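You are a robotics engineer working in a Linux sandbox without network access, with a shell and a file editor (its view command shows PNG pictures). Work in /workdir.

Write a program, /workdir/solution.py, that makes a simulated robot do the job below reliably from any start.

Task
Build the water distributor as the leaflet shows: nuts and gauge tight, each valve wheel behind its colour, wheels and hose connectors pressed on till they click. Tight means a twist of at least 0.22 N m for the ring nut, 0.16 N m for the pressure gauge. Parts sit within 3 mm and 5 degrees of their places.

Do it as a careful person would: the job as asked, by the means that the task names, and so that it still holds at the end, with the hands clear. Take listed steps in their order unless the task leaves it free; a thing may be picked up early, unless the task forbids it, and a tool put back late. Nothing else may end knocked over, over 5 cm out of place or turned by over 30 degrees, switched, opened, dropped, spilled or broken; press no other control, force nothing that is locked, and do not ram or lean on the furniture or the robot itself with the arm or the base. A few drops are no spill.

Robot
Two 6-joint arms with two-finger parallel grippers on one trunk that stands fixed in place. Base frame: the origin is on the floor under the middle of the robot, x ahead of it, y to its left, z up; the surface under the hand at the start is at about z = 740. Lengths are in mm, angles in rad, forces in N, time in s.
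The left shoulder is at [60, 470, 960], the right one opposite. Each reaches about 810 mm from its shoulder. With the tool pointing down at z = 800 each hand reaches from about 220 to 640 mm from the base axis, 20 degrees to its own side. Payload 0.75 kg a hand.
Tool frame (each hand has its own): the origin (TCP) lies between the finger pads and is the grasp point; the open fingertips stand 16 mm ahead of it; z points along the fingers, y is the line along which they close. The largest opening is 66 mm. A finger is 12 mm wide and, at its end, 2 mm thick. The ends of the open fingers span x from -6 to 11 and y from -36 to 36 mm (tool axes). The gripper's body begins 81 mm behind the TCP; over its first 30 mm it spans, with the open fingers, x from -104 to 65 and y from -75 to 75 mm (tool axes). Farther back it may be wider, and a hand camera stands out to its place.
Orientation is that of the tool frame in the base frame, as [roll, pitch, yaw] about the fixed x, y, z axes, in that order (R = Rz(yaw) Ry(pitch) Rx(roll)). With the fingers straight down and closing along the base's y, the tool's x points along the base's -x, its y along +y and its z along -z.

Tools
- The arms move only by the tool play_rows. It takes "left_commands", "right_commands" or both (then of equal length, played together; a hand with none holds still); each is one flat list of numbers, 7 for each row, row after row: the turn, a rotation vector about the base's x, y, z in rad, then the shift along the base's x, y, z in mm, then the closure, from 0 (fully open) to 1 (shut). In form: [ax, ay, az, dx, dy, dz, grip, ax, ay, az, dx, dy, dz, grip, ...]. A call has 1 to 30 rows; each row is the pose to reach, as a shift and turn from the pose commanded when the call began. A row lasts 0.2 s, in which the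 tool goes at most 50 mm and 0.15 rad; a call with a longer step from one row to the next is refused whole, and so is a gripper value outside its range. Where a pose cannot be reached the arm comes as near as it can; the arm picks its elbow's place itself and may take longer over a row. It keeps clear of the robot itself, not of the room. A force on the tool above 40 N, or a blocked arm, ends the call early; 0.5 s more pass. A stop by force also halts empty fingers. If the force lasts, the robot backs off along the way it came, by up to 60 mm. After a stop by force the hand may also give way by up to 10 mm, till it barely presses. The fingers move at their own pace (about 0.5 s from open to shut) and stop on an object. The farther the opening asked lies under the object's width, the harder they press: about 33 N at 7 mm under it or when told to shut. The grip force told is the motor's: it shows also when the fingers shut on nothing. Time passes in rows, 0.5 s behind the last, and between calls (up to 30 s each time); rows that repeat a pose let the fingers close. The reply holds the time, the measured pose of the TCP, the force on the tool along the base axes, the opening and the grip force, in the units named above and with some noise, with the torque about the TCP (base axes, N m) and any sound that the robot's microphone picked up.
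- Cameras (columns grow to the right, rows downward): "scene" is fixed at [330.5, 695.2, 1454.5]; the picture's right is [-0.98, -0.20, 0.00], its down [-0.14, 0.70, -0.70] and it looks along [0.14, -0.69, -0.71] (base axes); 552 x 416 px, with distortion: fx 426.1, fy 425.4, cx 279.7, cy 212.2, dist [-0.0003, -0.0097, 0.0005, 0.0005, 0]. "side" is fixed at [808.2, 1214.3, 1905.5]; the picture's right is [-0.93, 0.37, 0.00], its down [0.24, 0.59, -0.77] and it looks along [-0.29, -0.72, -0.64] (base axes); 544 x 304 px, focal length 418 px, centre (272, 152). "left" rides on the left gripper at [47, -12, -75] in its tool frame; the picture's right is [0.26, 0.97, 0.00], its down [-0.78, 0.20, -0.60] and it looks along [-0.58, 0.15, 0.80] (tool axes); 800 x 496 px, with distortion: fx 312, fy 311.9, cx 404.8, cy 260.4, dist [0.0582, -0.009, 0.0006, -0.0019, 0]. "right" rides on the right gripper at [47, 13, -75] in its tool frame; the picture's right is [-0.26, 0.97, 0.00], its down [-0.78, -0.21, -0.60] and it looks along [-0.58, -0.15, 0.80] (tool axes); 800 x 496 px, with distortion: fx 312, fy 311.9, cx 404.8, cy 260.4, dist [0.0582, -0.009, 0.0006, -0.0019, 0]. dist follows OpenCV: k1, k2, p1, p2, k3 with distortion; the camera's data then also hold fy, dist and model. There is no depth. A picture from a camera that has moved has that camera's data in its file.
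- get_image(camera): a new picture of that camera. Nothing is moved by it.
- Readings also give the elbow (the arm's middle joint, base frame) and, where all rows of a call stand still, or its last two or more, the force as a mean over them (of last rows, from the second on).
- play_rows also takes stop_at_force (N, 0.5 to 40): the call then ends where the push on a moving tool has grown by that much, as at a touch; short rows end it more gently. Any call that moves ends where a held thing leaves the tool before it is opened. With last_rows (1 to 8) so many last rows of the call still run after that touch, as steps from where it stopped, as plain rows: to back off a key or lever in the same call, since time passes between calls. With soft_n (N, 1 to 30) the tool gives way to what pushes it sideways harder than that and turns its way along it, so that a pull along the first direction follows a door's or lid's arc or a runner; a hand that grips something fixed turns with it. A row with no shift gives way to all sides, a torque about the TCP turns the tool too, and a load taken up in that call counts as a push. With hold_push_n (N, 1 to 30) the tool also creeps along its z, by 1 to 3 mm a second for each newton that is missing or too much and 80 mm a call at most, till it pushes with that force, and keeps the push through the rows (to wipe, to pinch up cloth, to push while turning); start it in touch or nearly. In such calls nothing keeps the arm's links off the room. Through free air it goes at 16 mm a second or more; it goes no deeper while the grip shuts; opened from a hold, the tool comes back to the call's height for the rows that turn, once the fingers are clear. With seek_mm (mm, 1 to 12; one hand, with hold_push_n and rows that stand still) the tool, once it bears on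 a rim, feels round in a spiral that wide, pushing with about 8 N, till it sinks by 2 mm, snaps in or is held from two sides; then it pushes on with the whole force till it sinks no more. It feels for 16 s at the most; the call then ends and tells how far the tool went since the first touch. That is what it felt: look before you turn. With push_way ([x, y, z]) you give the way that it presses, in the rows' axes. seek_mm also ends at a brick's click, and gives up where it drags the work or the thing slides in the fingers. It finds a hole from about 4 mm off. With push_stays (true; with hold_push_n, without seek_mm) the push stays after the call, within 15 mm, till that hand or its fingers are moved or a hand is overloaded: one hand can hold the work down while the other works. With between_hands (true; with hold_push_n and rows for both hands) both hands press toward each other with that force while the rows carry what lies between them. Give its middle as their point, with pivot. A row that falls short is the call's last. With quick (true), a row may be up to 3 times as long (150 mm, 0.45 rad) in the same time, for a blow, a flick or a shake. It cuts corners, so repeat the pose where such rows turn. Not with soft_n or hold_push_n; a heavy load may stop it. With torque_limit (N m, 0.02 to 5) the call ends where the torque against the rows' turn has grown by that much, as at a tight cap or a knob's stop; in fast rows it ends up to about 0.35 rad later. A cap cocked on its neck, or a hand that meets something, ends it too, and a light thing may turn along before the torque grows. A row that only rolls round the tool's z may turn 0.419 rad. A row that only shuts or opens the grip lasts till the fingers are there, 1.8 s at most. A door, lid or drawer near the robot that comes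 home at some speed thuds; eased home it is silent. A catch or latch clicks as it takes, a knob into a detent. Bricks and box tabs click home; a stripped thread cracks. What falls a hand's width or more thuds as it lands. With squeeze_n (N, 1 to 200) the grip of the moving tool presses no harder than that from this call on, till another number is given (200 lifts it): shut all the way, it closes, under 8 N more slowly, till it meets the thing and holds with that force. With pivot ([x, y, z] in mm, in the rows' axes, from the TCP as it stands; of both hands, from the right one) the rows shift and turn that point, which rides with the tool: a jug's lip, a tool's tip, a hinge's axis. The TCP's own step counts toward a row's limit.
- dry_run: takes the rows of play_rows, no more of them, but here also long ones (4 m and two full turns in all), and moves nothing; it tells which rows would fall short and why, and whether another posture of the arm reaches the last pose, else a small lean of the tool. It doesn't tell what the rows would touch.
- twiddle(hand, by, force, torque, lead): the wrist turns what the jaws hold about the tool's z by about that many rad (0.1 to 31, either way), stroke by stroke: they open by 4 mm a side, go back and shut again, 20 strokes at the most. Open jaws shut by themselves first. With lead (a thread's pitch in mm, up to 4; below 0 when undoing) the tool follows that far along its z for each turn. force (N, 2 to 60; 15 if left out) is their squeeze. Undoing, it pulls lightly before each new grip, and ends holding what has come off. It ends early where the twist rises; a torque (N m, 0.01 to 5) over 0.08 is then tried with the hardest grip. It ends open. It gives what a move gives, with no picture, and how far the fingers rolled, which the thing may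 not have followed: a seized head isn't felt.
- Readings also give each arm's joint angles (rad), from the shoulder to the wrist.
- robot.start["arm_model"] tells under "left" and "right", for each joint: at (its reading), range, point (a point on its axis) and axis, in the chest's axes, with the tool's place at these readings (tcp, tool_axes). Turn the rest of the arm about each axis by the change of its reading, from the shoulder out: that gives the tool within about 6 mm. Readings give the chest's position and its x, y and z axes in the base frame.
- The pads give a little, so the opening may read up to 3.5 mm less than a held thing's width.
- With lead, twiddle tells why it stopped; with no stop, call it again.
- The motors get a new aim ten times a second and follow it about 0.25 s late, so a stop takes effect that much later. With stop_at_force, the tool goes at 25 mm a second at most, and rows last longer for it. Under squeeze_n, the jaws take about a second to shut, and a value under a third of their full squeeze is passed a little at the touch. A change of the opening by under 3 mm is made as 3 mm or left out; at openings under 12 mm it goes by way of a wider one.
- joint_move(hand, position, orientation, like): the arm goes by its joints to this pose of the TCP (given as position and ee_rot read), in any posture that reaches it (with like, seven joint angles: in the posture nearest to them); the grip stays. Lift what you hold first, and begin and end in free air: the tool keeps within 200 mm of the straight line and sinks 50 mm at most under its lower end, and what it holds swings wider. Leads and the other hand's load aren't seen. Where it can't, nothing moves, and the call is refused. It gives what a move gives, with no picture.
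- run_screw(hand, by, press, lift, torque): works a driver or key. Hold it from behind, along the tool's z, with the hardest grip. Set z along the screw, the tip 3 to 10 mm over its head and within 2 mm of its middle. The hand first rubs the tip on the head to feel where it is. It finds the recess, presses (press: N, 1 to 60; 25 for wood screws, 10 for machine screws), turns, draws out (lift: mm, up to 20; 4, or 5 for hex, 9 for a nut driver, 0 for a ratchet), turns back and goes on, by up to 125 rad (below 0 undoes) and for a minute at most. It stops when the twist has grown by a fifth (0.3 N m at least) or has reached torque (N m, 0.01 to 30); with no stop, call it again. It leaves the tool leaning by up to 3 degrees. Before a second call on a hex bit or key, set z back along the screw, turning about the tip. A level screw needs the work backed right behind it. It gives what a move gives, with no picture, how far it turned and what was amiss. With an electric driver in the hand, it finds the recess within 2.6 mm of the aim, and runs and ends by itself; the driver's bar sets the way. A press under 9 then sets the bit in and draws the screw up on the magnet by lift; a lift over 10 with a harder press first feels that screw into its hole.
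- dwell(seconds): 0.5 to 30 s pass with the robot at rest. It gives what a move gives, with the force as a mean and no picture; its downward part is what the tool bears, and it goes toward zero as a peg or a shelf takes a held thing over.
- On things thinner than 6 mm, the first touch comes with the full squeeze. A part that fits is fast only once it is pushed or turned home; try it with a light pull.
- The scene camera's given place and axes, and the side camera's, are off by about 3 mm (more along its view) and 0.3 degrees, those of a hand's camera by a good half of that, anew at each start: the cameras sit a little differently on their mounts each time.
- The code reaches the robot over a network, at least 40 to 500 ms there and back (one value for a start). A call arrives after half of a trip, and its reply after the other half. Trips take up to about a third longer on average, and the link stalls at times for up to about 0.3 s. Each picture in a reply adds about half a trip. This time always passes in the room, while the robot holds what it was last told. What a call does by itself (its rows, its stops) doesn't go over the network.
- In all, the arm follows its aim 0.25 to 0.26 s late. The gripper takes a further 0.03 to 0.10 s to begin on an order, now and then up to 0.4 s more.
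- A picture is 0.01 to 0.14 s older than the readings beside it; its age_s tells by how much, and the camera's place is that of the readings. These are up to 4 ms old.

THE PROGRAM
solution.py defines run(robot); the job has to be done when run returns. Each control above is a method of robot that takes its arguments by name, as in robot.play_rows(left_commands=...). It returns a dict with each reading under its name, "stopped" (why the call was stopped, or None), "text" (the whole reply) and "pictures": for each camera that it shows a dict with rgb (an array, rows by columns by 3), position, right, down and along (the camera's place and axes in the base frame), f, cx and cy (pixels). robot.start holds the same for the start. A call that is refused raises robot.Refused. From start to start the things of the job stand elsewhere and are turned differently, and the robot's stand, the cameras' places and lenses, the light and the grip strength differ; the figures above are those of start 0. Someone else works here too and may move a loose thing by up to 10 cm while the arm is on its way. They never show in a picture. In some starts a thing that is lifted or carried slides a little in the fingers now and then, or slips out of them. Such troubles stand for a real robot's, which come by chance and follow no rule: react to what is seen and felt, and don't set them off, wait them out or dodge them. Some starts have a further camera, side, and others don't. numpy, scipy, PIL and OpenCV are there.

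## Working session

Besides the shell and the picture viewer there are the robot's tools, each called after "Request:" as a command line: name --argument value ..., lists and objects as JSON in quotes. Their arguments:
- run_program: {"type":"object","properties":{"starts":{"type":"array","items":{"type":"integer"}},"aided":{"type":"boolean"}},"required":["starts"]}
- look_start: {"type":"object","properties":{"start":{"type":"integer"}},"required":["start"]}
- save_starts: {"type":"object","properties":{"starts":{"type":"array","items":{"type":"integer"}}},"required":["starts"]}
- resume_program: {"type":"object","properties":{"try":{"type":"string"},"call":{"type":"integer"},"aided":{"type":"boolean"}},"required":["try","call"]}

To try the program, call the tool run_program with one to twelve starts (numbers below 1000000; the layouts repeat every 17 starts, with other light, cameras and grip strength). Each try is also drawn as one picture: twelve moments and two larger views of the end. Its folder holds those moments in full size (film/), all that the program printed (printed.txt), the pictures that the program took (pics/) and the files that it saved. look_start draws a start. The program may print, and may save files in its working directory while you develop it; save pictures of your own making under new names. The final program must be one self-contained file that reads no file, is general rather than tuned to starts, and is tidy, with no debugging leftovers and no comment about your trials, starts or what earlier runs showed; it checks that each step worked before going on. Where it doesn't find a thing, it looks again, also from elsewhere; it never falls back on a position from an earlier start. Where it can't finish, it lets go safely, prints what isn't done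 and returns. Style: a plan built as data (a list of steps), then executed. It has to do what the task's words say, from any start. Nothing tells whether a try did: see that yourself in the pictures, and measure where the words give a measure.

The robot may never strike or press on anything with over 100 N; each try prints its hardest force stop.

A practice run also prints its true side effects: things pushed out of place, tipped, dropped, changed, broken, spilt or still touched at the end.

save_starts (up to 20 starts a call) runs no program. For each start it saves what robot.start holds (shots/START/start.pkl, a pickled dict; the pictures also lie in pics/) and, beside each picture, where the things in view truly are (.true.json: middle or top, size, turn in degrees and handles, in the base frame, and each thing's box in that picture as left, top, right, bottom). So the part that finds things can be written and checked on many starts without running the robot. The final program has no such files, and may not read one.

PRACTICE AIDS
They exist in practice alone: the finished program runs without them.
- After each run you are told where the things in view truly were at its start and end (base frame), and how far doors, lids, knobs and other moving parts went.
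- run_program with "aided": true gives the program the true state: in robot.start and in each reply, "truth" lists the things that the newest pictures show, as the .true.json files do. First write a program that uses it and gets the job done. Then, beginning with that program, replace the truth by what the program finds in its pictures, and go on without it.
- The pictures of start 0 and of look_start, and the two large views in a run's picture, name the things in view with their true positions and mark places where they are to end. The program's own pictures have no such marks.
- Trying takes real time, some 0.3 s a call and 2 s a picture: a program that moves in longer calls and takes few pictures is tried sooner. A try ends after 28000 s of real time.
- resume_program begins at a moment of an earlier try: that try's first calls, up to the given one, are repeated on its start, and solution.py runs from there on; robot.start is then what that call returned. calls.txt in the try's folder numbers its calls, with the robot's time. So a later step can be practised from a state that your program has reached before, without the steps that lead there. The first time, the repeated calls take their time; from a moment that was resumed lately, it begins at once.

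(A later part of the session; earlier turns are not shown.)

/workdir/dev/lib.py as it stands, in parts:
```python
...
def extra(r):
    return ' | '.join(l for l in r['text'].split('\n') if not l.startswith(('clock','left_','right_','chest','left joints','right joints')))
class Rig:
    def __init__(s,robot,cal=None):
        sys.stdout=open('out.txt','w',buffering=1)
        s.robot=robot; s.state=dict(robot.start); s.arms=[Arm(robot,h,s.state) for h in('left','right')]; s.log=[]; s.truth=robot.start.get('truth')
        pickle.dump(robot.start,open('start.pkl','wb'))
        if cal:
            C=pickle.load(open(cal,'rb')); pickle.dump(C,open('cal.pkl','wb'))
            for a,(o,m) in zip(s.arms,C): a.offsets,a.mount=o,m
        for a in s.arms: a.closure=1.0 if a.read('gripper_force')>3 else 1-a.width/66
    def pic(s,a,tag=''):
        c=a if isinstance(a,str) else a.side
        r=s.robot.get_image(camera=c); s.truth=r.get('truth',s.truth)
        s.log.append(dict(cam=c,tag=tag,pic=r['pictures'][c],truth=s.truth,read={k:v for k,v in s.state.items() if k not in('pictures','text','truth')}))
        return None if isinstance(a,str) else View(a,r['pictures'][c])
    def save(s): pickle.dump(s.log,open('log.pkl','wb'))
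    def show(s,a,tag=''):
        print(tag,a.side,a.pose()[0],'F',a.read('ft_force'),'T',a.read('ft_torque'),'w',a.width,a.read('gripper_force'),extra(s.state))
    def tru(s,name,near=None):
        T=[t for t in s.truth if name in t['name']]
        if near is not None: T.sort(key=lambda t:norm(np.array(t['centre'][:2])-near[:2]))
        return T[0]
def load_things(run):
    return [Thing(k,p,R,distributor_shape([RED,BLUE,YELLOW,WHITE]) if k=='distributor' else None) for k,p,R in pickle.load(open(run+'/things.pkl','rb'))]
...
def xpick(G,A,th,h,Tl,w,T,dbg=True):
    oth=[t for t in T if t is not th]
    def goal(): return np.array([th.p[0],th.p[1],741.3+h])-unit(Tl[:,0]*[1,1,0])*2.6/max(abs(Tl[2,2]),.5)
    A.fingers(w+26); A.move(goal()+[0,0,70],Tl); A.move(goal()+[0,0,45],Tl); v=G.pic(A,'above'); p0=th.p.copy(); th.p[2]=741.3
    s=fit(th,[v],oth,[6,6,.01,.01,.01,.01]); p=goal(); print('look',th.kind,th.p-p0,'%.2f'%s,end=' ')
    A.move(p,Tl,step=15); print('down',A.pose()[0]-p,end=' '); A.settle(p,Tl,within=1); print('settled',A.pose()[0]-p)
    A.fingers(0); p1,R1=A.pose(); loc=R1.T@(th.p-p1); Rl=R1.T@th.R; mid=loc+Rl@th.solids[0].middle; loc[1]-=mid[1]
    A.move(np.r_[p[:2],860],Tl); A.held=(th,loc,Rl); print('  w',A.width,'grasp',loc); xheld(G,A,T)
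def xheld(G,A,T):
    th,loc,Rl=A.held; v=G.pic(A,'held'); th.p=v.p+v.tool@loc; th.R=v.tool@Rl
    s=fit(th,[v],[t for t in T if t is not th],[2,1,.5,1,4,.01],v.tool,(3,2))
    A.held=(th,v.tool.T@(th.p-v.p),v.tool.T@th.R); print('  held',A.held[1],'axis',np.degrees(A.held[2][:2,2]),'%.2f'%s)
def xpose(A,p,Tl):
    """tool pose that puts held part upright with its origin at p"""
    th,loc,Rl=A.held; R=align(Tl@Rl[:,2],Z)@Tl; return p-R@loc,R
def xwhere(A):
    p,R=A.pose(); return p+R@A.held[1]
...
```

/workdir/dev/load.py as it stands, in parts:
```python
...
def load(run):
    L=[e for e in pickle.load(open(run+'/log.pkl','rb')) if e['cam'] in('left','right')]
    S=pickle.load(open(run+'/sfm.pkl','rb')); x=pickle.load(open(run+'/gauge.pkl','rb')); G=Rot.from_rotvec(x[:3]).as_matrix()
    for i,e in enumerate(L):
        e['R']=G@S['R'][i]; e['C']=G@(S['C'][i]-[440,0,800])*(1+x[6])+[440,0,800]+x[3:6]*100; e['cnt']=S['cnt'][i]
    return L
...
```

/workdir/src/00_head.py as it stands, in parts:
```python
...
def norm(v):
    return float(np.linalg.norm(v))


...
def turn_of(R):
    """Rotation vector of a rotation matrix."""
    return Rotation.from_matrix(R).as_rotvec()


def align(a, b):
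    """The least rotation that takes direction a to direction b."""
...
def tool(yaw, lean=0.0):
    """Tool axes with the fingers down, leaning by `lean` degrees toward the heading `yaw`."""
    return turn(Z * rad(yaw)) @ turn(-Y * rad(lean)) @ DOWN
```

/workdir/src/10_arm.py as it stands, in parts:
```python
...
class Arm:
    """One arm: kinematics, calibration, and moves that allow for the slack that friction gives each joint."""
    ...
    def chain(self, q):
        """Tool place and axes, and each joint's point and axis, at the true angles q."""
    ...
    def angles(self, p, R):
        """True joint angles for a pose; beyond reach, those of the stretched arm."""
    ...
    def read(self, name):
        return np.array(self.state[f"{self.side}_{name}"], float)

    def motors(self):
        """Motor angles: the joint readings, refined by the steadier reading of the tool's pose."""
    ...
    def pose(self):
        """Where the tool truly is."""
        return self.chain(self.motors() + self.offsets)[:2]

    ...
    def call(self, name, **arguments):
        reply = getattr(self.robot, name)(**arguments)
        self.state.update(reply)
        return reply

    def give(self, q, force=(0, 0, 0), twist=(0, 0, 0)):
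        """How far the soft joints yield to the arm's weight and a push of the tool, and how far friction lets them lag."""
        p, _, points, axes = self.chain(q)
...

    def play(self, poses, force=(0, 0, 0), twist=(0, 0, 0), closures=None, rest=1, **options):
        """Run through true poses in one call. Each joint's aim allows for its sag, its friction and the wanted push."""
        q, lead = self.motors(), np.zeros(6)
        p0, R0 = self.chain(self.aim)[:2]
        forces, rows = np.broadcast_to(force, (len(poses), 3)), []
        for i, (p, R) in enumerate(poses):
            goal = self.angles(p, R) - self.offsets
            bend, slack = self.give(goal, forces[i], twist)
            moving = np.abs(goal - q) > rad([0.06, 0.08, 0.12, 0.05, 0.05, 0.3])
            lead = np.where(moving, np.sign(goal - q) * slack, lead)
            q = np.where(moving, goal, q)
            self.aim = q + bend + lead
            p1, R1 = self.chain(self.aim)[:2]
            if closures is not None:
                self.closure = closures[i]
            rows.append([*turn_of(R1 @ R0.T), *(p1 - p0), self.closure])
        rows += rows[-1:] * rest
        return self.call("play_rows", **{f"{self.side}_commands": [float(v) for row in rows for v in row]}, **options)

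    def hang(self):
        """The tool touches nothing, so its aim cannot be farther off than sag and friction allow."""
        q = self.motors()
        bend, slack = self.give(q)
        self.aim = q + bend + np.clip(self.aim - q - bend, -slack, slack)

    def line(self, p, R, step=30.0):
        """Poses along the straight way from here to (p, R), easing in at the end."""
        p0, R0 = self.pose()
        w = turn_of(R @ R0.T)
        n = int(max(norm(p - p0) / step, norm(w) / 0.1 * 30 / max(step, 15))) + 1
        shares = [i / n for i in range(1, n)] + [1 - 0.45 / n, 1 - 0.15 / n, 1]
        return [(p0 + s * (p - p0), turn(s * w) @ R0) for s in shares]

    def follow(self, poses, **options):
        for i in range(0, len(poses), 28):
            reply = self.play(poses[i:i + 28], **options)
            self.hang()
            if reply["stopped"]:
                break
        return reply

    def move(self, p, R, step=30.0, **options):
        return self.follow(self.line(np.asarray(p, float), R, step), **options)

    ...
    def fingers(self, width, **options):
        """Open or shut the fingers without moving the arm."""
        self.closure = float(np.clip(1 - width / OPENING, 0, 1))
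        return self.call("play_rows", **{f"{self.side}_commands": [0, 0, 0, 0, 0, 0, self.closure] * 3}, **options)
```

View /workdir/start0/pics/000_scene.png

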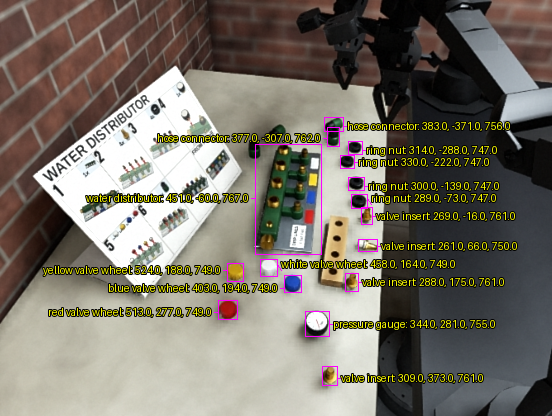

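View /workdir/start0/pics/000_right.png

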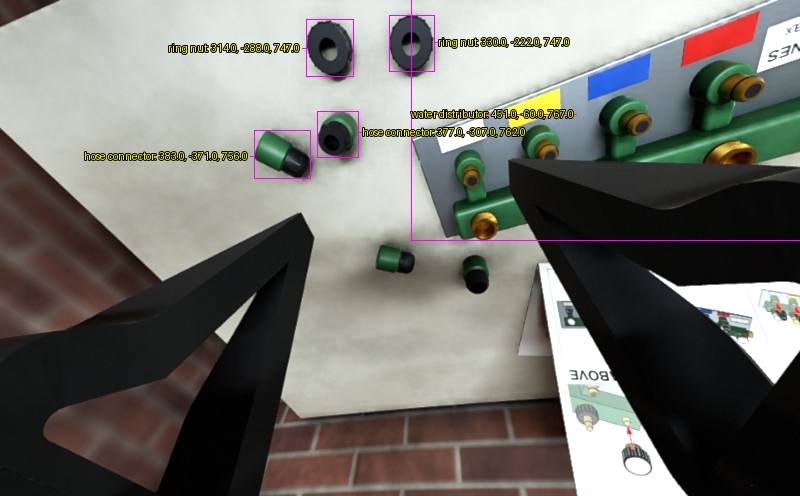

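```bash
cd /workdir && ls runs runs/017* runs/016*; cat mont.py; cat dev/dims.py dev/fake.py; cat start0/pics/000_scene.true.json 2>/dev/null | head -c 3000; ls shots/0 shots/0/pics
```

```text
runs:
002_start0
003_start0
004_start14
004_start5
005_start5
006_start5
007_start1
007_start5
008_start5
010_start5
011_start5
012_start5
013_start5
014_start14
014_start5
015_start5
016_start5
017_start5

runs/016_start5:
cal.pkl
calls.txt
film
film.png
out.txt
pics
printed.txt
solution.py
start.pkl

runs/017_start5:
cal.pkl
calls.txt
film
film.png
out.txt
pics
printed.txt
solution.py
start.pkl
import sys,cv2,numpy as np,os
def montage(files,out,cols=2,scale=1.0,rot=False,crop=None):
    ims=[]
    for f in files:
        im=cv2.imread(f) if isinstance(f,str) else f
        if crop: im=im[crop[1]:crop[3],crop[0]:crop[2]]
        if rot: im=im[::-1,::-1].copy()
        if scale!=1: im=cv2.resize(im,None,fx=scale,fy=scale,interpolation=cv2.INTER_CUBIC if scale>1 else cv2.INTER_AREA)
        im=np.ascontiguousarray(im)
        if isinstance(f,str): cv2.putText(im,os.path.basename(f)[:-4],(3,14),0,.5,(0,255,255),1)
        ims.append(im)
    h=max(i.shape[0] for i in ims); w=max(i.shape[1] for i in ims)
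    rows=(len(ims)+cols-1)//cols
    o=np.zeros((rows*h,cols*w,3),np.uint8)
    for k,i in enumerate(ims): o[k//cols*h:k//cols*h+i.shape[0],k%cols*w:k%cols*w+i.shape[1]]=i
    cv2.imwrite(out,o)
if __name__=='__main__':
    import argparse
    a=argparse.ArgumentParser(); a.add_argument('f',nargs='+'); a.add_argument('-o',default='/workdir/tmp/a.png'); a.add_argument('-c',type=int,default=2); a.add_argument('-s',type=float,default=1); a.add_argument('-r',action='store_true'); a.add_argument('-k',type=int,nargs=4)
    a=a.parse_args(); montage(a.f,a.o,a.c,a.s,a.r,a.k)
import sys; sys.path.insert(0,'/workdir/dev')
from fake import *
from mont import montage
def samp(im,uv): 
    sh=uv.shape[:-1]; u=uv.reshape(-1,2).astype(np.float32); n=len(u); pad=(-n)%1000
    o=cv2.remap(im,np.r_[u,np.zeros((pad,2),np.float32)].reshape(-1,1000,2),None,cv2.INTER_LINEAR)
    return o.reshape(n+pad,-1)[:n].reshape(*sh,-1)
def outline(v,th,things,gap=1.5,allv=False):
    eye=(v.C-th.p)@th.R; E=[s.edges(eye,gap) for s in th.solids]
    P=np.vstack([e[0] for e in E])@th.R.T+th.p; T=np.vstack([e[1] for e in E])@th.R.T
    d=np.linalg.norm(P-v.C,axis=1); m=unit(np.cross(T,P-v.C))*.12
    far,st,ix=cast(things,v.C,unit(np.r_[P+m,P-m]-v.C)); far=far.reshape(2,-1); st=st.reshape(2,-1)
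    ok=(far.min(0)>d-3.5)&((st[0]!=st[1])|allv)
    return P[ok],m[ok],st[:,ok]
def draw(v,things,im=None,s=1,allv=True,off=(0,0)):
    for th in things:
        P,m,st=outline(v,th,things,1.0,allv)
        for u in v.project(P):
            if u[0]>-5000: cv2.circle(im,tuple((((u-off+.5)*s-.5)*16).astype(int)),4,(255,0,255),-1,cv2.LINE_AA,4)
    return im
def truth_things(truth):
    T=[]
    for t in truth:
        R=turn(Z*rad(t['yaw'])); c=np.array(t['centre']); c[2]=740
        if 'distrib' in t['name']: T.append(Thing('distributor',c,R,distributor_shape([RED,BLUE,YELLOW,WHITE])))
        elif t['tilt']<3:
            k={'valve insert':'insert','ring nut':'nut','pressure gauge':'gauge','hose connector':'connector'}.get(t['name'],t['name'].replace(' valve',''))
            T.append(Thing(k,c,R))
    return T
def crop(v,things,c,rad_mm,size=400,allv=True):
    u=v.project(c); r=int(rad_mm*312/((c-v.C)@v.R[:,2])); o=(u-r).astype(int); s=size/(2*r)
    im=cv2.warpAffine(v.rgb[...,::-1],np.array([[s,0,(.5-o[0])*s-.5],[0,s,(.5-o[1])*s-.5]]),(size,size),flags=cv2.INTER_CUBIC)
    im=(255*(im/255.)**.65).astype(np.uint8).copy()
    return draw(v,things,im,s,allv,o)[::-1,::-1]
from lib import *
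class FakeRobot:
    def __init__(s,start): s.start=start
def old_views(run):
    st=pickle.load(open(run+'/start.pkl','rb')); rb=FakeRobot(st); state=dict(st)
    arms=[Arm(rb,s,state) for s in('left','right')]; V=[]
    for e in pickle.load(open(run+'/log.pkl','rb')):
        if e['cam'] in('left','right'):
            state.update(e['read']); V.append(View(arms[e['cam']=='right'],e['pic'])); V[-1].truth=e.get('truth'); V[-1].tag=e.get('tag')
    return arms,V
def stat_masks(arms,V):
    M={}
    for a in arms:
        g=np.array([cv2.cvtColor(v.rgb,cv2.COLOR_RGB2GRAY) for v in V if v.arm is a and v.width>60])
        M[a.side]=~cv2.dilate((np.percentile(g,85,axis=0)<60).astype(np.uint8),np.ones((9,9))).astype(bool)
    View.clear=lambda s,m=0:M[s.arm.side]
def cal_views(run):
    arms,V=old_views(run)
    for a,(o,m) in zip(arms,pickle.load(open(run+'/cal.pkl','rb'))): a.offsets,a.mount=o,m
    for v in V: v.locate()
    return arms,V
shots/0:
pics
start.pkl

shots/0/pics:
000_left.json
000_left.png
000_left.true.json
000_right.json
000_right.png
000_right.true.json
000_scene.json
000_scene.png
000_scene.true.json
000_side.json
000_side.png
000_side.true.json
```

```bash
cd /workdir && python3 - <<'E'
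s=open('src/10_arm.py').read()
a=s.index('    def play(self'); b=s.index('    def hang(self')
s=s[:a]+'''    def play(self, poses, force=(0, 0, 0), twist=(0, 0, 0), closures=None, rest=1, **options):
        """Run through true poses. Each joint's aim allows for its sag, its friction and the wanted push."""
        q, lead = self.motors(), np.zeros(6)
        forces, aims = np.broadcast_to(force, (len(poses), 3)), []
        last = self.aim
        for i, (p, R) in enumerate(poses):
            goal = self.angles(p, R) - self.offsets
            bend, slack = self.give(goal, forces[i], twist)
            moving = np.abs(goal - q) > rad([0.06, 0.08, 0.12, 0.05, 0.05, 0.3])
            lead = np.where(moving, np.sign(goal - q) * slack, lead)
            q = np.where(moving, goal, q)
            aim = q + bend + lead
            (p0, R0), (p1, R1) = self.chain(last)[:2], self.chain(aim)[:2]
            n = int(max(norm(p1 - p0) / 44, norm(turn_of(R1 @ R0.T)) / 0.135)) + 1
            n += n > 1 and int(np.abs(aim - last).max() / 0.2)
            aims += [(last + (aim - last) * (k + 1) / n, self.closure if closures is None else closures[i]) for k in range(n)]
            last = aim
        while aims:
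            batch, aims = aims[:28], aims[28:]
            p0, R0 = self.chain(self.aim)[:2]
            rows = []
            for self.aim, self.closure in batch + batch[-1:] * rest:
                p1, R1 = self.chain(self.aim)[:2]
                rows += [*turn_of(R1 @ R0.T), *(p1 - p0), self.closure]
            reply = self.call("play_rows", **{f"{self.side}_commands": [float(v) for v in rows]}, **options)
            if reply["stopped"]:
                break
        return reply

'''+s[b:]
a=s.index('    def follow(self'); b=s.index('    def move(self')
s=s[:a]+'''    def follow(self, poses, **options):
        reply = self.play(poses, **options)
        self.hang()
        return reply

'''+s[b:]
open('src/10_arm.py','w').write(s)
E
cat >> dev/lib.py <<'E'
def xmate(G,A,c,Tl,T,cap=0.9,sd=1.3,deep=4.5,inn=-2.4,n=25,up=5):
    """poke till in. c = origin of the part when it just meets the rim"""
    g=np.stack(np.meshgrid(*[np.arange(-5,5.01,.25)]*2),-1); P=np.exp(-.5*(g**2).sum(-1)/sd**2)
    A.move(*xpose(A,c+[0,0,25],Tl)); bias=np.zeros(2)
    for k in range(n):
        S=ndimage.gaussian_filter(P,4); d=g.reshape(-1,2)[S.argmax()]
        Pp=lambda z:xpose(A,c+np.r_[d-bias,z],Tl)
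        A.follow([Pp(z) for z in(up+6,up+6,up+2,up)],rest=0) if k==0 else None
        A.play([Pp(z) for z in((up+3,up+3,up,1,-deep) if k else (1,-deep))])
        e=xwhere(A)-c; print('   poke',k,d,e,A.read('ft_force'),extra(A.state))
        if e[2]<inn: return e
        bias+=.25*(e[:2]-d)
        P*=1-.9/(1+np.exp((np.linalg.norm(g-e[:2],axis=-1)-cap)/.2))
        if k%5==4:
            A.follow([Pp(z) for z in(8,16,16)]); xheld(G,A,T); A.follow([Pp(z) for z in(12,8,up)])
    A.move(*xpose(A,c+[0,0,25],Tl))
def xpress(G,A,c,Tl,zs,F=0):
    for z in zs:
        A.play([xpose(A,c+[0,0,z],Tl)],force=(0,0,-F)); print('   press',z,xwhere(A)-c,A.read('ft_force'),A.width,extra(A.state))
def xrelease(G,A,w,up=60):
    p,R=A.pose(); A.play([(p,R)]); print('   unload',A.pose()[0]-p,A.read('ft_force')); A.fingers(w); print('   open',A.pose()[0]-p,extra(A.state)); A.hang(); A.move(p+[0,0,up],R); A.held=None
E
cat > solution.py <<'E'
import sys; sys.path.insert(0,'/workdir/dev')
from lib import *
def run(robot):
    G=Rig(robot,'/workdir/runs/004_start5/cal.pkl'); L,R=G.arms
    T=load_things('/workdir/runs/004_start5'); D=T[0]
    Tl=tool(-20); th=T[4]
    xpick(G,L,th,36,Tl,13,T)
    c=D.at(SOCKETS[0]); L.move(*xpose(L,c+[0,0,60],Tl)); xheld(G,L,T)
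    e=xmate(G,L,c,Tl,T)
    if e is not None:
        xpress(G,L,c+np.r_[e[:2],0],Tl,[-7,-10,-13,-16,-19,-22,-26])
        xrelease(G,L,40); th.p=c-[0,0,14]; th.R=np.eye(3)
        G.pic(L,'seated'); print(G.tru('insert',c),G.tru('distrib'))
        th=T[5]; xpick(G,L,th,19,Tl,35,T)
        L.move(*xpose(L,c+[0,0,60],Tl)); xheld(G,L,T)
    G.save()
E
```

```text
(no output)
```

Request:
run_program --starts '[5]' --aided true

```text
start 5: the program ran to its end; ended at 69 s after 41 calls; force stops 0; side effects: wd nut0 is still touched; picture: runs/018_start5/film.png
truly, at the start (base frame, mm): water distributor middle [444.0, 48.0, 767.0], turned -91.0 degrees; valve insert middle [429.0, 484.0, 761.0], turned 47.0 degrees; valve insert middle [567.0, 24.0, 761.0], turned 123.0 degrees; valve insert middle [265.0, 235.0, 761.0], turned 138.0 degrees; valve insert middle [427.0, 263.0, 761.0], turned 41.0 degrees; ring nut middle [313.0, 19.0, 747.0], turned 46.0 degrees; ring nut middle [296.0, -45.0, 747.0], turned -83.0 degrees; ring nut middle [399.0, -173.0, 747.0], turned -109.0 degrees; ring nut middle [305.0, -141.0, 747.0], turned -57.0 degrees; pressure gauge middle [298.0, 315.0, 755.0], turned -59.0 degrees; red valve wheel middle [500.0, 386.0, 749.0], turned -59.0 degrees; blue valve wheel middle [373.0, 304.0, 749.0], turned 6.0 degrees; yellow valve wheel middle [519.0, 287.0, 749.0], turned -117.0 degrees; white valve wheel middle [309.0, 389.0, 749.0], turned -74.0 degrees; hose connector middle [550.0, -69.0, 762.0], turned -85.0 degrees; hose connector middle [361.0, -295.0, 762.0], turned -74.0 degrees
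truly, at the end (base frame, mm): water distributor middle [444.0, 48.0, 767.0], turned -91.0 degrees; valve insert middle [429.0, 484.0, 761.0], turned 47.0 degrees; valve insert middle [567.0, 24.0, 761.0], turned 123.0 degrees; valve insert middle [265.0, 235.0, 761.0], turned 138.0 degrees; valve insert middle [481.0, 114.0, 807.0], turned 41.0 degrees; ring nut middle [477.0, 112.0, 864.0], turned 46.0 degrees; ring nut middle [296.0, -45.0, 747.0], turned -83.0 degrees; ring nut middle [399.0, -173.0, 747.0], turned -109.0 degrees; ring nut middle [305.0, -141.0, 747.0], turned -57.0 degrees; pressure gauge middle [298.0, 315.0, 755.0], turned -59.0 degrees; red valve wheel middle [500.0, 386.0, 749.0], turned -59.0 degrees; blue valve wheel middle [373.0, 304.0, 749.0], turned 6.0 degrees; yellow valve wheel middle [519.0, 287.0, 749.0], turned -117.0 degrees; white valve wheel middle [309.0, 389.0, 749.0], turned -74.0 degrees; hose connector middle [550.0, -69.0, 762.0], turned -85.0 degrees; hose connector middle [361.0, -295.0, 762.0], turned -74.0 degrees
```

```bash
cd /workdir && cat runs/018_start5/out.txt; cat runs/018_start5/calls.txt | tail -20
```

```text
look insert [ 0.17 -0.19 -0.3 ] 0.97 down [-1.17 -0.07 -1.92] settled [ 0.11  0.71 -1.23]
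  w 12.7 grasp [ 2.52 -0.07 34.77]
  held [ 1.28  0.06 34.76] axis [1.68 0.26] 1.00
  held [ 1.42  0.62 34.74] axis [1.77 0.21] 0.97
   poke 0 [0. 0.] [-1.09  1.37 -0.51] [-3.5  3.6  8.2] 
   poke 1 [ 0.25 -0.25] [-0.5  -0.23 -0.36] [ 1.9 -1.  10. ] 
   poke 2 [0.75 0.  ] [-0.71 -0.72 -0.24] [-0.6 -0.1 10. ] 
   poke 3 [0.75 0.25] [ 1.48  0.03 -2.87] [ 0.3 -1.1  6.8] 
   press -7 [ 0.03  0.1  -2.9 ] [-7.4  6.4  6.6] 12.7 
   press -10 [ 0.45 -0.5  -5.55] [ 2.2 -1.5  9.5] 12.7 
   press -13 [ 0.63 -0.63 -5.67] [ 2.5 -1.6 13.5] 12.7 
   press -16 [ 0.62 -0.61 -5.97] [ 0.8 -0.4 16.5] 12.7 
   press -19 [ 0.78 -0.57 -7.08] [-1.2  1.8 17.3] 12.7 
   press -22 [ 0.7  -0.46 -7.99] [-1.9  2.  18.2] 12.7 
   press -26 [ 0.85 -0.28 -8.8 ] [-3.5  4.  21.4] 12.7 
   unload [-0.22  0.    0.21] [ 5.9 -5.   2.5]
   open [-0.68 -0.01 -0.59] 
{'name': 'valve insert', 'centre': [481.0, 114.0, 807.0], 'size': [24.0, 24.0, 42.0], 'yaw': 41.0, 'tilt': 4, 'foot_top_z': [785.0, 829.0]} {'name': 'water distributor', 'centre': [444.0, 48.0, 767.0], 'size': [357.0, 124.0, 54.0], 'yaw': -91.0, 'tilt': 0, 'foot_top_z': [740.0, 794.0]}
look nut [ 0.19 -0.57 -0.24] 0.94 down [ 0.86  0.94 -0.01] settled [-0.35  0.07 -0.44]
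  w 34.7 grasp [ 3.3  -0.   20.47]
  held [ 0.91  0.21 20.09] axis [0.98 0.18] 0.96
  held [ 0.76  0.2  19.7 ] axis [2.54 0.07] 0.99
22 37.0 s play_rows
23 38.5 s play_rows
24 39.8 s play_rows
25 41.2 s play_rows
26 42.6 s play_rows
27 44.4 s play_rows
28 46.5 s play_rows
29 47.1 s get_image
30 49.1 s play_rows
31 52.1 s play_rows
32 53.9 s play_rows
33 54.3 s get_image
34 56.8 s play_rows
35 58.1 s play_rows
36 59.5 s play_rows
37 61.6 s play_rows
38 64.0 s play_rows
39 64.5 s get_image
40 67.7 s play_rows
41 68.1 s get_image
```

```bash
cd /workdir && cat runs/018_start5/calls.txt | head -30; ls runs/018_start5/pics; python3 mont.py -r -c 2 runs/018_start5/pics/*left*.png; cat runs/005_start5/solution.py | head -20
```

```text
1 1.6 s play_rows
2 4.2 s play_rows
3 6.0 s play_rows
4 6.4 s get_image
5 8.8 s play_rows
6 10.2 s play_rows
7 11.6 s play_rows
8 13.3 s play_rows
9 15.5 s play_rows
10 16.0 s get_image
11 19.0 s play_rows
12 19.5 s get_image
13 21.7 s play_rows
14 23.5 s play_rows
15 25.0 s play_rows
16 27.2 s play_rows
17 29.4 s play_rows
18 31.6 s play_rows
19 33.0 s play_rows
20 34.3 s play_rows
21 35.7 s play_rows
22 37.0 s play_rows
23 38.5 s play_rows
24 39.8 s play_rows
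25 41.2 s play_rows
26 42.6 s play_rows
27 44.4 s play_rows
28 46.5 s play_rows
29 47.1 s get_image
30 49.1 s play_rows
000_left.json
000_left.png
000_right.json
000_right.png
000_scene.json
000_scene.png
000_side.json
000_side.png
005_left.json
005_left.png
012_left.json
012_left.png
015_left.json
015_left.png
036_left.json
036_left.png
041_left.json
041_left.png
049_left.json
049_left.png
052_left.json
052_left.png
import sys; sys.path.insert(0,'/workdir/dev')
from base import *
from kin import *
def run(robot):
    sys.stdout=open('out.txt','w')
    D=Dev(robot); h='left'; K=Kin(robot.start['arm_model'][h])
    cp,cR=D.pose(h); qc=K.q0.copy(); T=[]
    def q(): 
        return K.ik(*D.pose(h),np.array(D.r[h+'_joint angles'])[IDX])
    def cmd(poses,tag):
        nonlocal cp,cR,qc
        rows=[list(rv(R@cR.T))+list(p-cp)+[0] for p,R in poses]
        t=time.time(); D.rows(h,rows); cp,cR=poses[-1]; qc=K.ik(cp,cR,qc); rep(tag+' %.2f'%(time.time()-t))
    def rep(tag):
        p,R=D.pose(h); print('%-14s'%tag,'dp',p-cp,'dq',np.degrees(q()-qc),'F',D.r[h+'_ft_force'],D.r['clock'])
    def go(p,R,tag='go'):
        p=np.array(p,float); w=rv(R@cR.T); n=int(max(np.linalg.norm(p-cp)/30,np.linalg.norm(w)/.12))+1
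        cmd([(cp+(p-cp)*i/n,Rv(w*i/n)@cR) for i in range(1,n+1)],tag)
    def dwell(s):
        t=time.time(); D.r=robot.dwell(seconds=s); rep('dwell%g %.2f'%(s,time.time()-t))
```

View /workdir/tmp/a.png

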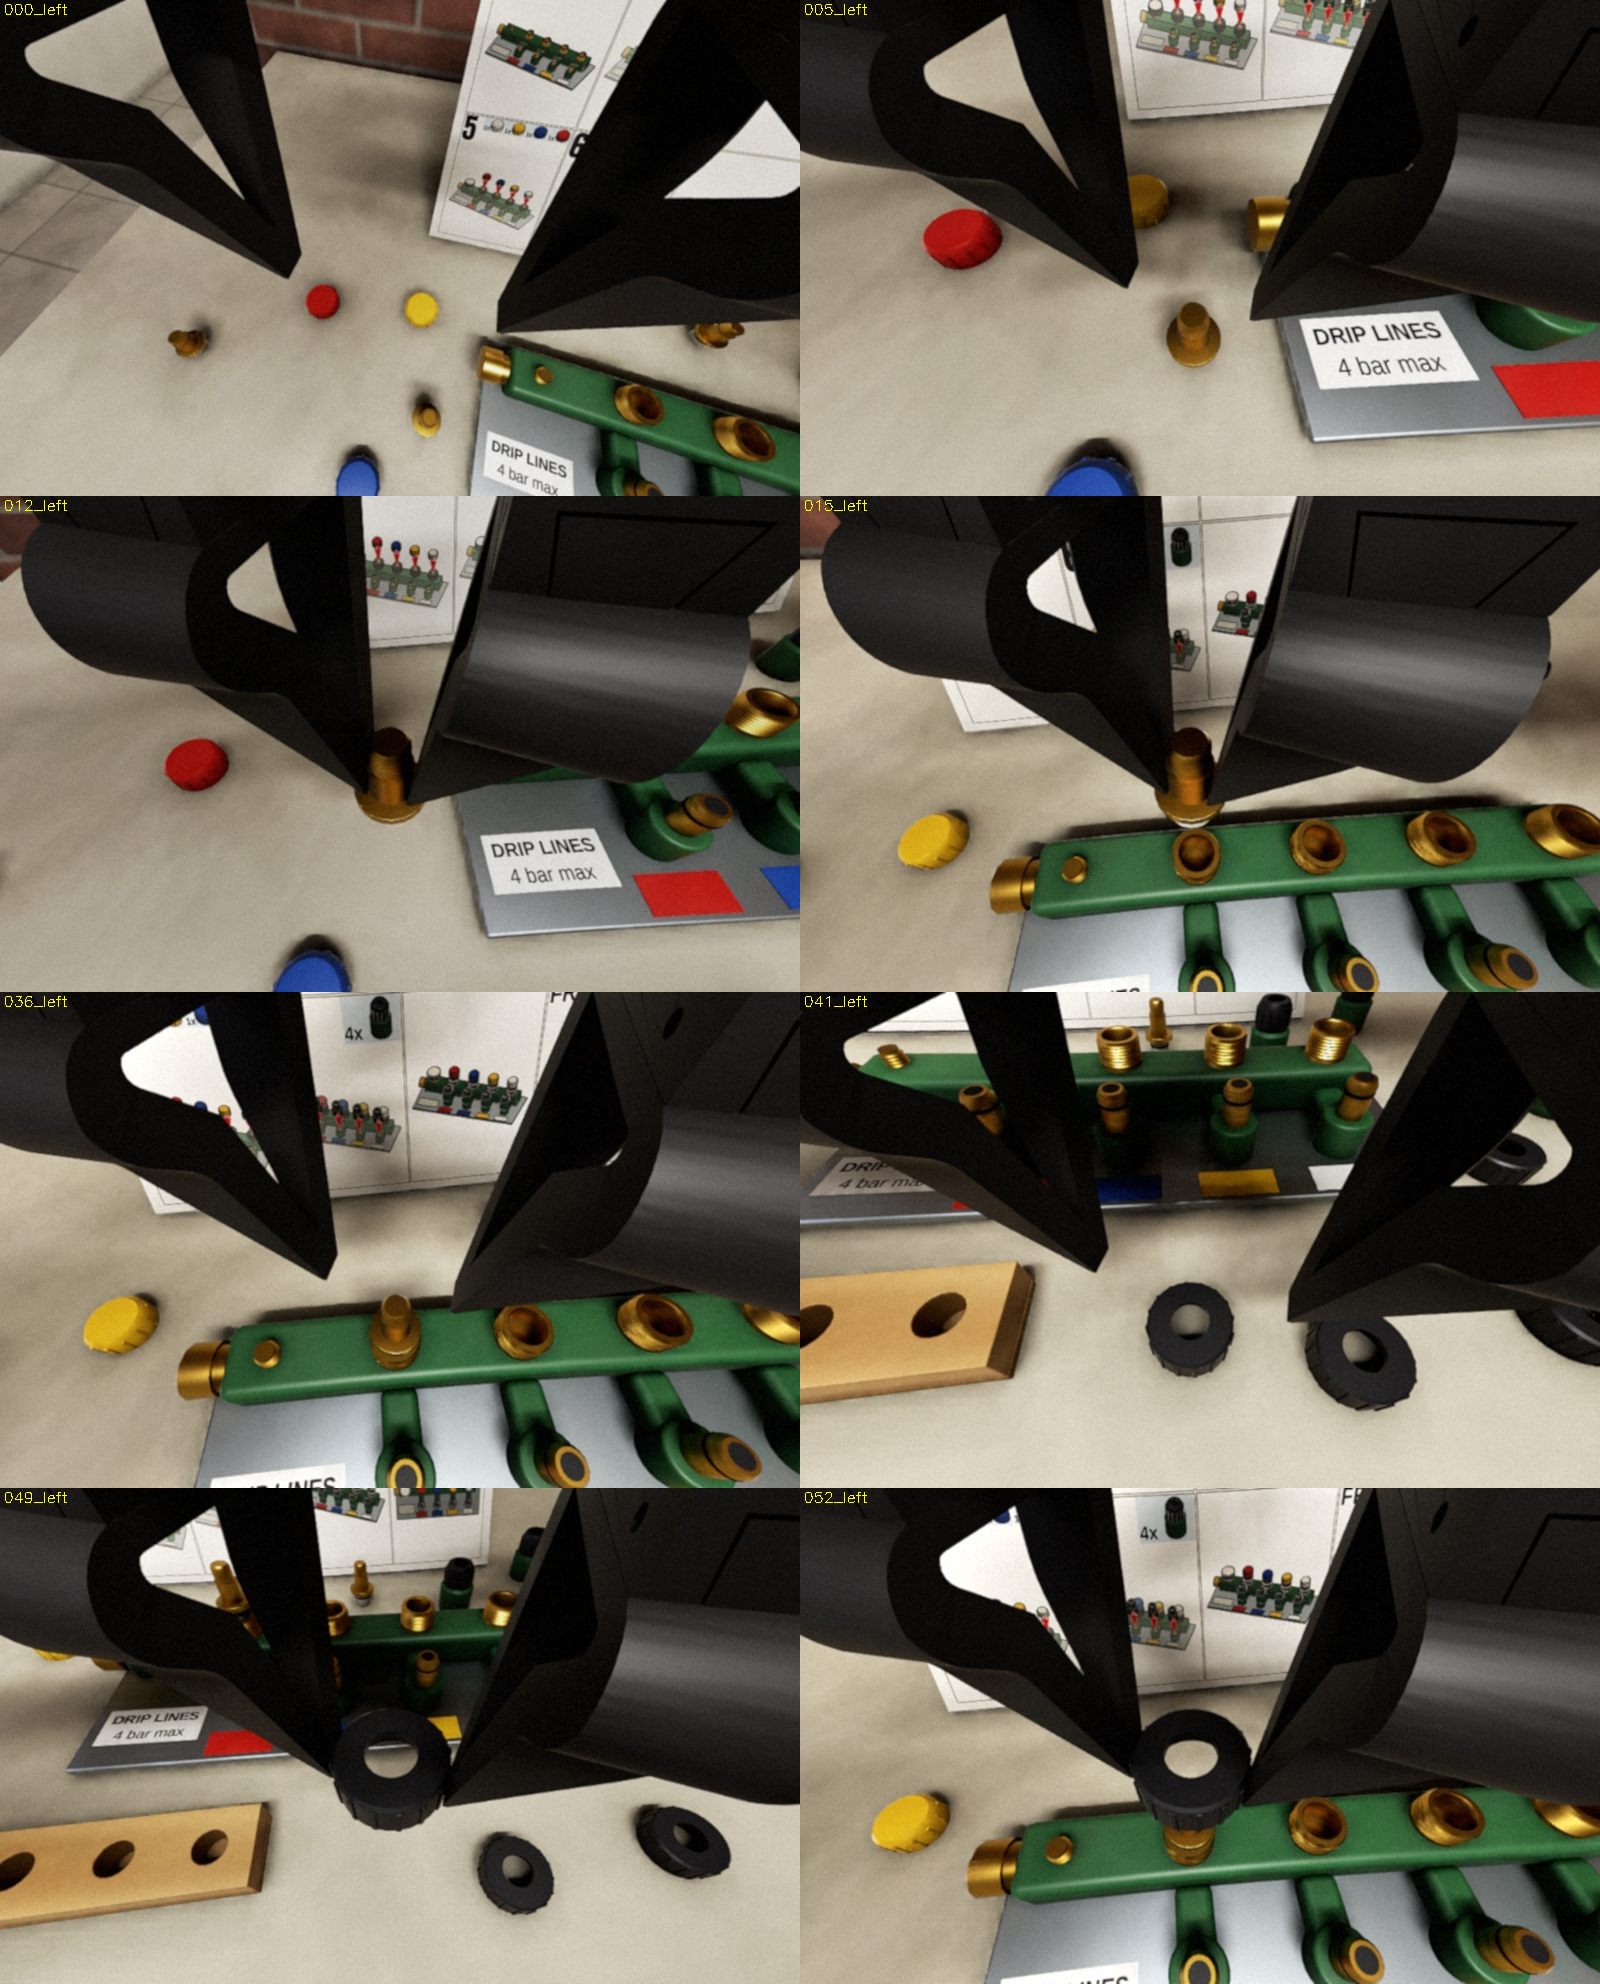

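```bash
cd /workdir && python3 - <<'E'
s=open('dev/lib.py').read()
s=s.replace("""        s.robot=robot; s.state""","""        if 'arm_model' not in robot.start:
            st=pickle.load(open(os.path.dirname(cal)+'/start.pkl','rb')); robot.start['arm_model']=st['arm_model']; print('no arm model',list(robot.start))
        s.robot=robot; s.state""")
open('dev/lib.py','w').write(s)
E
cat > solution.py <<'E'
import sys; sys.path.insert(0,'/workdir/dev')
from lib import *
def run(robot):
    G=Rig(robot,'/workdir/runs/004_start5/cal.pkl'); L,R=G.arms
    T=load_things('/workdir/runs/004_start5'); D=T[0]
    Tl=tool(-20); th=T[4]; c=D.at(SOCKETS[0])
    L.held=(th,np.array([1.42,.62,34.74]),align(Z,[np.sin(rad(1.77)),0,-1])); L.hang()
    p,Rr=L.pose(); print(xwhere(L)-c); xheld(G,L,T); print(G.tru('insert',c))
    for F in (5,10,15,20,25,30,33):
        e=xwhere(L)-c
        L.play([xpose(L,c+[0,0,e[2]-1],Tl)],force=(0,0,-F)); print('   press',F,xwhere(L)-c,L.read('ft_force'),L.read('ft_torque'),L.width,extra(L.state))
    xheld(G,L,T); print(G.tru('insert',c))
    xrelease(G,L,40); G.pic(L); print(G.tru('insert',c))
    G.save()
E
```

```text
(no output)
```

Request:
resume_program --try "018_start5" --call 25 --aided true

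```text
start 5: the program ran to its end; ended at 58 s after 13 calls; force stops 1, the hardest at 40 N; side effects: none; picture: runs/019_start5/film.png
truly, at the start (base frame, mm): water distributor middle [444.0, 48.0, 767.0], turned -91.0 degrees; valve insert middle [429.0, 484.0, 761.0], turned 47.0 degrees; valve insert middle [567.0, 24.0, 761.0], turned 123.0 degrees; valve insert middle [265.0, 235.0, 761.0], turned 138.0 degrees; valve insert middle [427.0, 263.0, 761.0], turned 41.0 degrees; ring nut middle [313.0, 19.0, 747.0], turned 46.0 degrees; ring nut middle [296.0, -45.0, 747.0], turned -83.0 degrees; ring nut middle [399.0, -173.0, 747.0], turned -109.0 degrees; ring nut middle [305.0, -141.0, 747.0], turned -57.0 degrees; pressure gauge middle [298.0, 315.0, 755.0], turned -59.0 degrees; red valve wheel middle [500.0, 386.0, 749.0], turned -59.0 degrees; blue valve wheel middle [373.0, 304.0, 749.0], turned 6.0 degrees; yellow valve wheel middle [519.0, 287.0, 749.0], turned -117.0 degrees; white valve wheel middle [309.0, 389.0, 749.0], turned -74.0 degrees; hose connector middle [550.0, -69.0, 762.0], turned -85.0 degrees; hose connector middle [361.0, -295.0, 762.0], turned -74.0 degrees
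truly, at the end (base frame, mm): water distributor middle [449.0, 47.0, 767.0], turned -93.0 degrees; valve insert middle [429.0, 484.0, 761.0], turned 47.0 degrees; valve insert middle [567.0, 24.0, 761.0], turned 123.0 degrees; valve insert middle [265.0, 235.0, 761.0], turned 138.0 degrees; valve insert middle [486.0, 112.0, 801.0], turned 41.0 degrees; ring nut middle [313.0, 19.0, 747.0], turned 46.0 degrees; ring nut middle [296.0, -45.0, 747.0], turned -83.0 degrees; ring nut middle [399.0, -173.0, 747.0], turned -109.0 degrees; ring nut middle [305.0, -141.0, 747.0], turned -57.0 degrees; pressure gauge middle [298.0, 315.0, 755.0], turned -59.0 degrees; red valve wheel middle [500.0, 386.0, 749.0], turned -59.0 degrees; blue valve wheel middle [373.0, 304.0, 749.0], turned 6.0 degrees; yellow valve wheel middle [519.0, 287.0, 749.0], turned -117.0 degrees; white valve wheel middle [309.0, 389.0, 749.0], turned -74.0 degrees; hose connector middle [550.0, -69.0, 762.0], turned -85.0 degrees; hose connector middle [361.0, -295.0, 762.0], turned -74.0 degrees
```

```bash
cd /workdir && cat $(ls -d runs/*/ | tail -1)out.txt
```

```text
[ 2.32 -0.43 -8.99]
  held [ 0.44  0.34 34.73] axis [ 2.3  -0.21] 1.00
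{'name': 'valve insert', 'centre': [481.0, 114.0, 807.0], 'size': [24.0, 24.0, 42.0], 'yaw': 41.0, 'tilt': 4, 'foot_top_z': [785.0, 829.0]}
   press 5 [  2.56  -0.84 -15.05] [-10.3   8.2  25.7] [0.12 0.08 0.02] 12.7 
   press 10 [  2.67  -0.89 -15.38] [ 1.3 -0.3 29.8] [0.16 0.4  0.  ] 12.7 
   press 15 [  2.61  -0.95 -15.57] [-3.5  3.9 34.3] [0.27 0.22 0.01] 12.7 
   press 20 [  2.13  -1.06 -16.15] [-10.6   9.8  34.5] [-0.03  0.08  0.04] 12.7 
   press 25 [  1.7   -0.85 -15.63] [-4.5  3.8  0.2] [ 0.02 -0.14  0.03] 12.7 stops so far: 1, the hardest at 40 N | stopped in row 2 (left hand): the force on the tool passed its limit at 40 N (the readings are from after the stop); the commanded pose is now the measured one
   press 30 [  1.79  -0.93 -15.72] [ 2.5 -1.9  5.9] [0.11 0.11 0.03] 12.7 stops so far: 1, the hardest at 40 N
   press 33 [  1.76  -0.84 -15.72] [-3.9  1.9  9.2] [-0.05 -0.11 -0.02] 12.7 stops so far: 1, the hardest at 40 N
  held [ 0.78  0.39 34.74] axis [ 3.09 -0.2 ] 1.00
{'name': 'valve insert', 'centre': [480.0, 114.0, 800.0], 'size': [24.0, 24.0, 42.0], 'yaw': 41.0, 'tilt': 1, 'foot_top_z': [779.0, 821.0]}
   unload [ 6.07 -3.11  7.91] [ -9.9   7.8 -17.6]
   open [13.31 -9.04 23.98] stops so far: 1, the hardest at 40 N
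{'name': 'valve insert', 'centre': [486.0, 112.0, 801.0], 'size': [24.0, 24.0, 42.0], 'yaw': 41.0, 'tilt': 2, 'foot_top_z': [779.0, 822.0]}
```

```bash
cd /workdir && python3 - <<'E'
s=open('src/10_arm.py').read()
s=s.replace("""        self.state.update(reply)
        return reply
""","""        self.state.update(reply)
        if "commanded pose is now the measured one" in reply["text"]:
            self.aim = self.motors()
        return reply
""")
s=s.replace("""        return self.follow(self.line(np.asarray(p, float), R, step), **options)""","""        self.hang()
        return self.follow(self.line(np.asarray(p, float), R, step), **options)""")
open('src/10_arm.py','w').write(s)
s=open('dev/lib.py').read()
s=s.replace("""        for a in s.arms: a.closure=1.0 if a.read('gripper_force')>3 else 1-a.width/66
""","""        for a in s.arms: a.closure=1.0 if a.read('gripper_force')>3 else 1-a.width/66
        s.T=load_things(os.path.dirname(cal)) if cal else []; s.snaps={}
        if resume:
            s.snaps=pickle.load(open('/workdir/runs/%s/snaps.pkl'%resume,'rb')); t=s.state['clock']
            k=min(s.snaps,key=lambda k:abs(k-t)); print('resume at',t,k); aa,s.T=pickle.loads(s.snaps[k]); s.snaps={j:v for j,v in s.snaps.items() if j<=k}
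            for a,d in zip(s.arms,aa): a.aim,a.closure,a.held=d
        old=Arm.call
        def call(a,name,**kw):
            r=old(a,name,**kw); s.snap(); return r
        Arm.call=call
    def snap(s):
        s.snaps[s.state['clock']]=pickle.dumps(([(a.aim,a.closure,a.held) for a in s.arms],s.T)); pickle.dump(s.snaps,open('snaps.pkl','wb'))
""").replace("def __init__(s,robot,cal=None):","def __init__(s,robot,cal=None,resume=None):")
s+='''
def xhome(G,A,c,Tl,depth,Fs=(6,12,18,22,26,29)):
    for F in Fs:
        e=xwhere(A)-c
        r=A.play([xpose(A,c+[0,0,max(e[2]-2,depth-1)],Tl)],force=(0,0,-F)); print('   press',F,xwhere(A)-c,A.read('ft_force'),A.read('ft_torque'),A.width,extra(A.state))
        if r['stopped'] or A.read('ft_force')[2]>31: break
def tr(G,name,c):
    t=G.tru(name,c); print('    truth',t['name'],t['centre'],'yaw',t['yaw'],'tilt',t['tilt'],t['foot_top_z'],{k:v for k,v in t.items() if k not in('name','centre','yaw','tilt','foot_top_z','size')})
'''
open('dev/lib.py','w').write(s)
E
cat > solution.py <<'E'
import sys; sys.path.insert(0,'/workdir/dev')
from lib import *
def run(robot):
    G=Rig(robot,'/workdir/runs/004_start5/cal.pkl'); L,R=G.arms
    T=G.T; D=T[0]
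    Tl=tool(-20); th=T[4]
    xpick(G,L,th,36,Tl,13,T)
    c=D.at(SOCKETS[0]); L.move(*xpose(L,c+[0,0,60],Tl)); xheld(G,L,T)
    e=xmate(G,L,c,Tl,T)
    if e is not None:
        xhome(G,L,c+np.r_[e[:2]*.5,0],Tl,-14.5)
        xrelease(G,L,40); th.p=c-[0,0,14]; th.R=np.eye(3)
        G.pic(L,'seated'); tr(G,'insert',c); tr(G,'distrib',c)
        th=T[5]; xpick(G,L,th,19,Tl,35,T)
        L.move(*xpose(L,c+[0,0,60],Tl)); xheld(G,L,T)
        e=xmate(G,L,c+[0,0,16],Tl,T,cap=1.6,deep=6,inn=-3.5)
        print('clock',G.state['clock'])
        for z in (8,4,0,-4,-8,-12):
            L.play([xpose(L,c+[0,0,z],Tl)]); print('  nut',z,xwhere(L)-c,L.read('ft_force'),extra(L.state),G.state['clock'])
        xheld(G,L,T); tr(G,'nut',c)
    G.save()
E
```

```text
(no output)
```

Request:
run_program --starts '[5]' --aided true

```text
start 5: the program ran to its end; ended at 78 s after 49 calls; force stops 0; side effects: wd nut0 is still touched; picture: runs/020_start5/film.png
truly, at the start (base frame, mm): water distributor middle [444.0, 48.0, 767.0], turned -91.0 degrees; valve insert middle [429.0, 484.0, 761.0], turned 47.0 degrees; valve insert middle [567.0, 24.0, 761.0], turned 123.0 degrees; valve insert middle [265.0, 235.0, 761.0], turned 138.0 degrees; valve insert middle [427.0, 263.0, 761.0], turned 41.0 degrees; ring nut middle [313.0, 19.0, 747.0], turned 46.0 degrees; ring nut middle [296.0, -45.0, 747.0], turned -83.0 degrees; ring nut middle [399.0, -173.0, 747.0], turned -109.0 degrees; ring nut middle [305.0, -141.0, 747.0], turned -57.0 degrees; pressure gauge middle [298.0, 315.0, 755.0], turned -59.0 degrees; red valve wheel middle [500.0, 386.0, 749.0], turned -59.0 degrees; blue valve wheel middle [373.0, 304.0, 749.0], turned 6.0 degrees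; yellow valve wheel middle [519.0, 287.0, 749.0], turned -117.0 degrees; white valve wheel middle [309.0, 389.0, 749.0], turned -74.0 degrees; hose connector middle [550.0, -69.0, 762.0], turned -85.0 degrees; hose connector middle [361.0, -295.0, 762.0], turned -74.0 degrees
truly, at the end (base frame, mm): water distributor middle [444.0, 48.0, 767.0], turned -91.0 degrees; valve insert middle [429.0, 484.0, 761.0], turned 47.0 degrees; valve insert middle [567.0, 24.0, 761.0], turned 123.0 degrees; valve insert middle [265.0, 235.0, 761.0], turned 138.0 degrees; valve insert middle [479.0, 114.0, 800.0], turned 42.0 degrees; ring nut middle [480.0, 113.0, 806.0], turned 46.0 degrees; ring nut middle [296.0, -45.0, 747.0], turned -83.0 degrees; ring nut middle [399.0, -173.0, 747.0], turned -109.0 degrees; ring nut middle [305.0, -141.0, 747.0], turned -57.0 degrees; pressure gauge middle [298.0, 315.0, 755.0], turned -59.0 degrees; red valve wheel middle [500.0, 386.0, 749.0], turned -59.0 degrees; blue valve wheel middle [373.0, 304.0, 749.0], turned 6.0 degrees; yellow valve wheel middle [519.0, 287.0, 749.0], turned -117.0 degrees; white valve wheel middle [309.0, 389.0, 749.0], turned -74.0 degrees; hose connector middle [550.0, -69.0, 762.0], turned -85.0 degrees; hose connector middle [361.0, -295.0, 762.0], turned -74.0 degrees
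```

```bash
cd /workdir && cat $(ls -d runs/*/ | tail -1)out.txt; tail -12 $(ls -d runs/*/ | tail -1)calls.txt
```

```text
look insert [ 0.13 -0.23 -0.3 ] 0.92 down [-0.28 -1.03 -2.31] settled [0.24 0.48 0.1 ]
  w 12.7 grasp [ 4.09  0.05 36.47]
  held [ 2.02  0.26 36.45] axis [ 1.32 -0.23] 1.00
  held [ 2.32  0.23 36.46] axis [ 1.59 -0.31] 1.00
   poke 0 [0. 0.] [ 0.05 -0.3  -1.88] [-1.   1.3  5.7] 
   poke 1 [0.  0.5] [-0.68 -0.27 -3.9 ] [ 1.3 -1.8  7.5] 
   press 6 [-0.14 -0.12 -5.19] [-5.1  4.8 12.6] [0.07 0.17 0.02] 12.7 
   press 12 [ 0.13 -0.24 -8.7 ] [ 0.1 -0.4 17.2] [0.07 0.24 0.  ] 12.7 
   press 18 [  0.6   -0.16 -10.3 ] [ 3.1 -3.2 19.4] [-0.05  0.21 -0.03] 12.7 
   press 22 [ -0.75   0.28 -16.29] [ 3.9 -2.  20.6] [0.01 0.15 0.  ] 12.7 
   press 26 [ -0.65   0.04 -17.  ] [-5.7  5.6 26. ] [0.02 0.1  0.03] 12.7 
   press 29 [ -0.43  -0.1  -17.47] [ 7.3 -5.5 27.7] [ 0.16  0.23 -0.02] 12.7 
   unload [-0.16  0.11  0.29] [ 4.  -3.9  2.8]
   open [-0.68 -0.06 -0.5 ] 
    truth valve insert [479.0, 114.0, 800.0] yaw 42.0 tilt 0 [779.0, 821.0] {}
    truth water distributor [444.0, 48.0, 767.0] yaw -91.0 tilt 0 [740.0, 794.0] {}
look nut [ 0.03 -0.36 -0.24] 0.94 down [-1.47  4.11 -2.68] settled [ 0.28  0.57 -0.92]
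  w 34.7 grasp [ 2.52 -0.01 18.09]
  held [ 1.91  0.2  18.29] axis [ 1.44 -0.07] 0.88
  held [ 1.86  0.24 18.51] axis [ 2.22 -0.18] 0.99
   poke 0 [0. 0.] [ 0.27 -0.27 -7.21] [1.  0.2 1.9] 
clock 69.4
  nut 8 [-0.54 -0.47  6.98] [ 9.1 -8.6 -2.1]  70.7
  nut 4 [ 0.69 -0.22  4.69] [ 2.8 -0.7  3.7]  72.1
  nut 0 [ 0.75 -0.2   4.59] [-3.8  2.2  7.8]  73.5
  nut -4 [ 1.09 -0.49  4.48] [-3.3  2.  11.8]  74.8
  nut -8 [ 1.24 -0.52  4.38] [-5.5  3.2 17. ]  76.2
  nut -12 [ 1.15 -0.63  4.19] [-6.3  5.1 20.8]  77.6
  held [ 1.89  0.25 18.7 ] axis [ 0.03 -0.18] 0.94
    truth ring nut [480.0, 113.0, 806.0] yaw 46.0 tilt 2 [798.0, 815.0] {}
38 63.5 s play_rows
39 64.0 s get_image
40 66.0 s play_rows
41 67.8 s play_rows
42 69.4 s play_rows
43 70.7 s play_rows
44 72.1 s play_rows
45 73.5 s play_rows
46 74.8 s play_rows
47 76.2 s play_rows
48 77.6 s play_rows
49 78.0 s get_image
```

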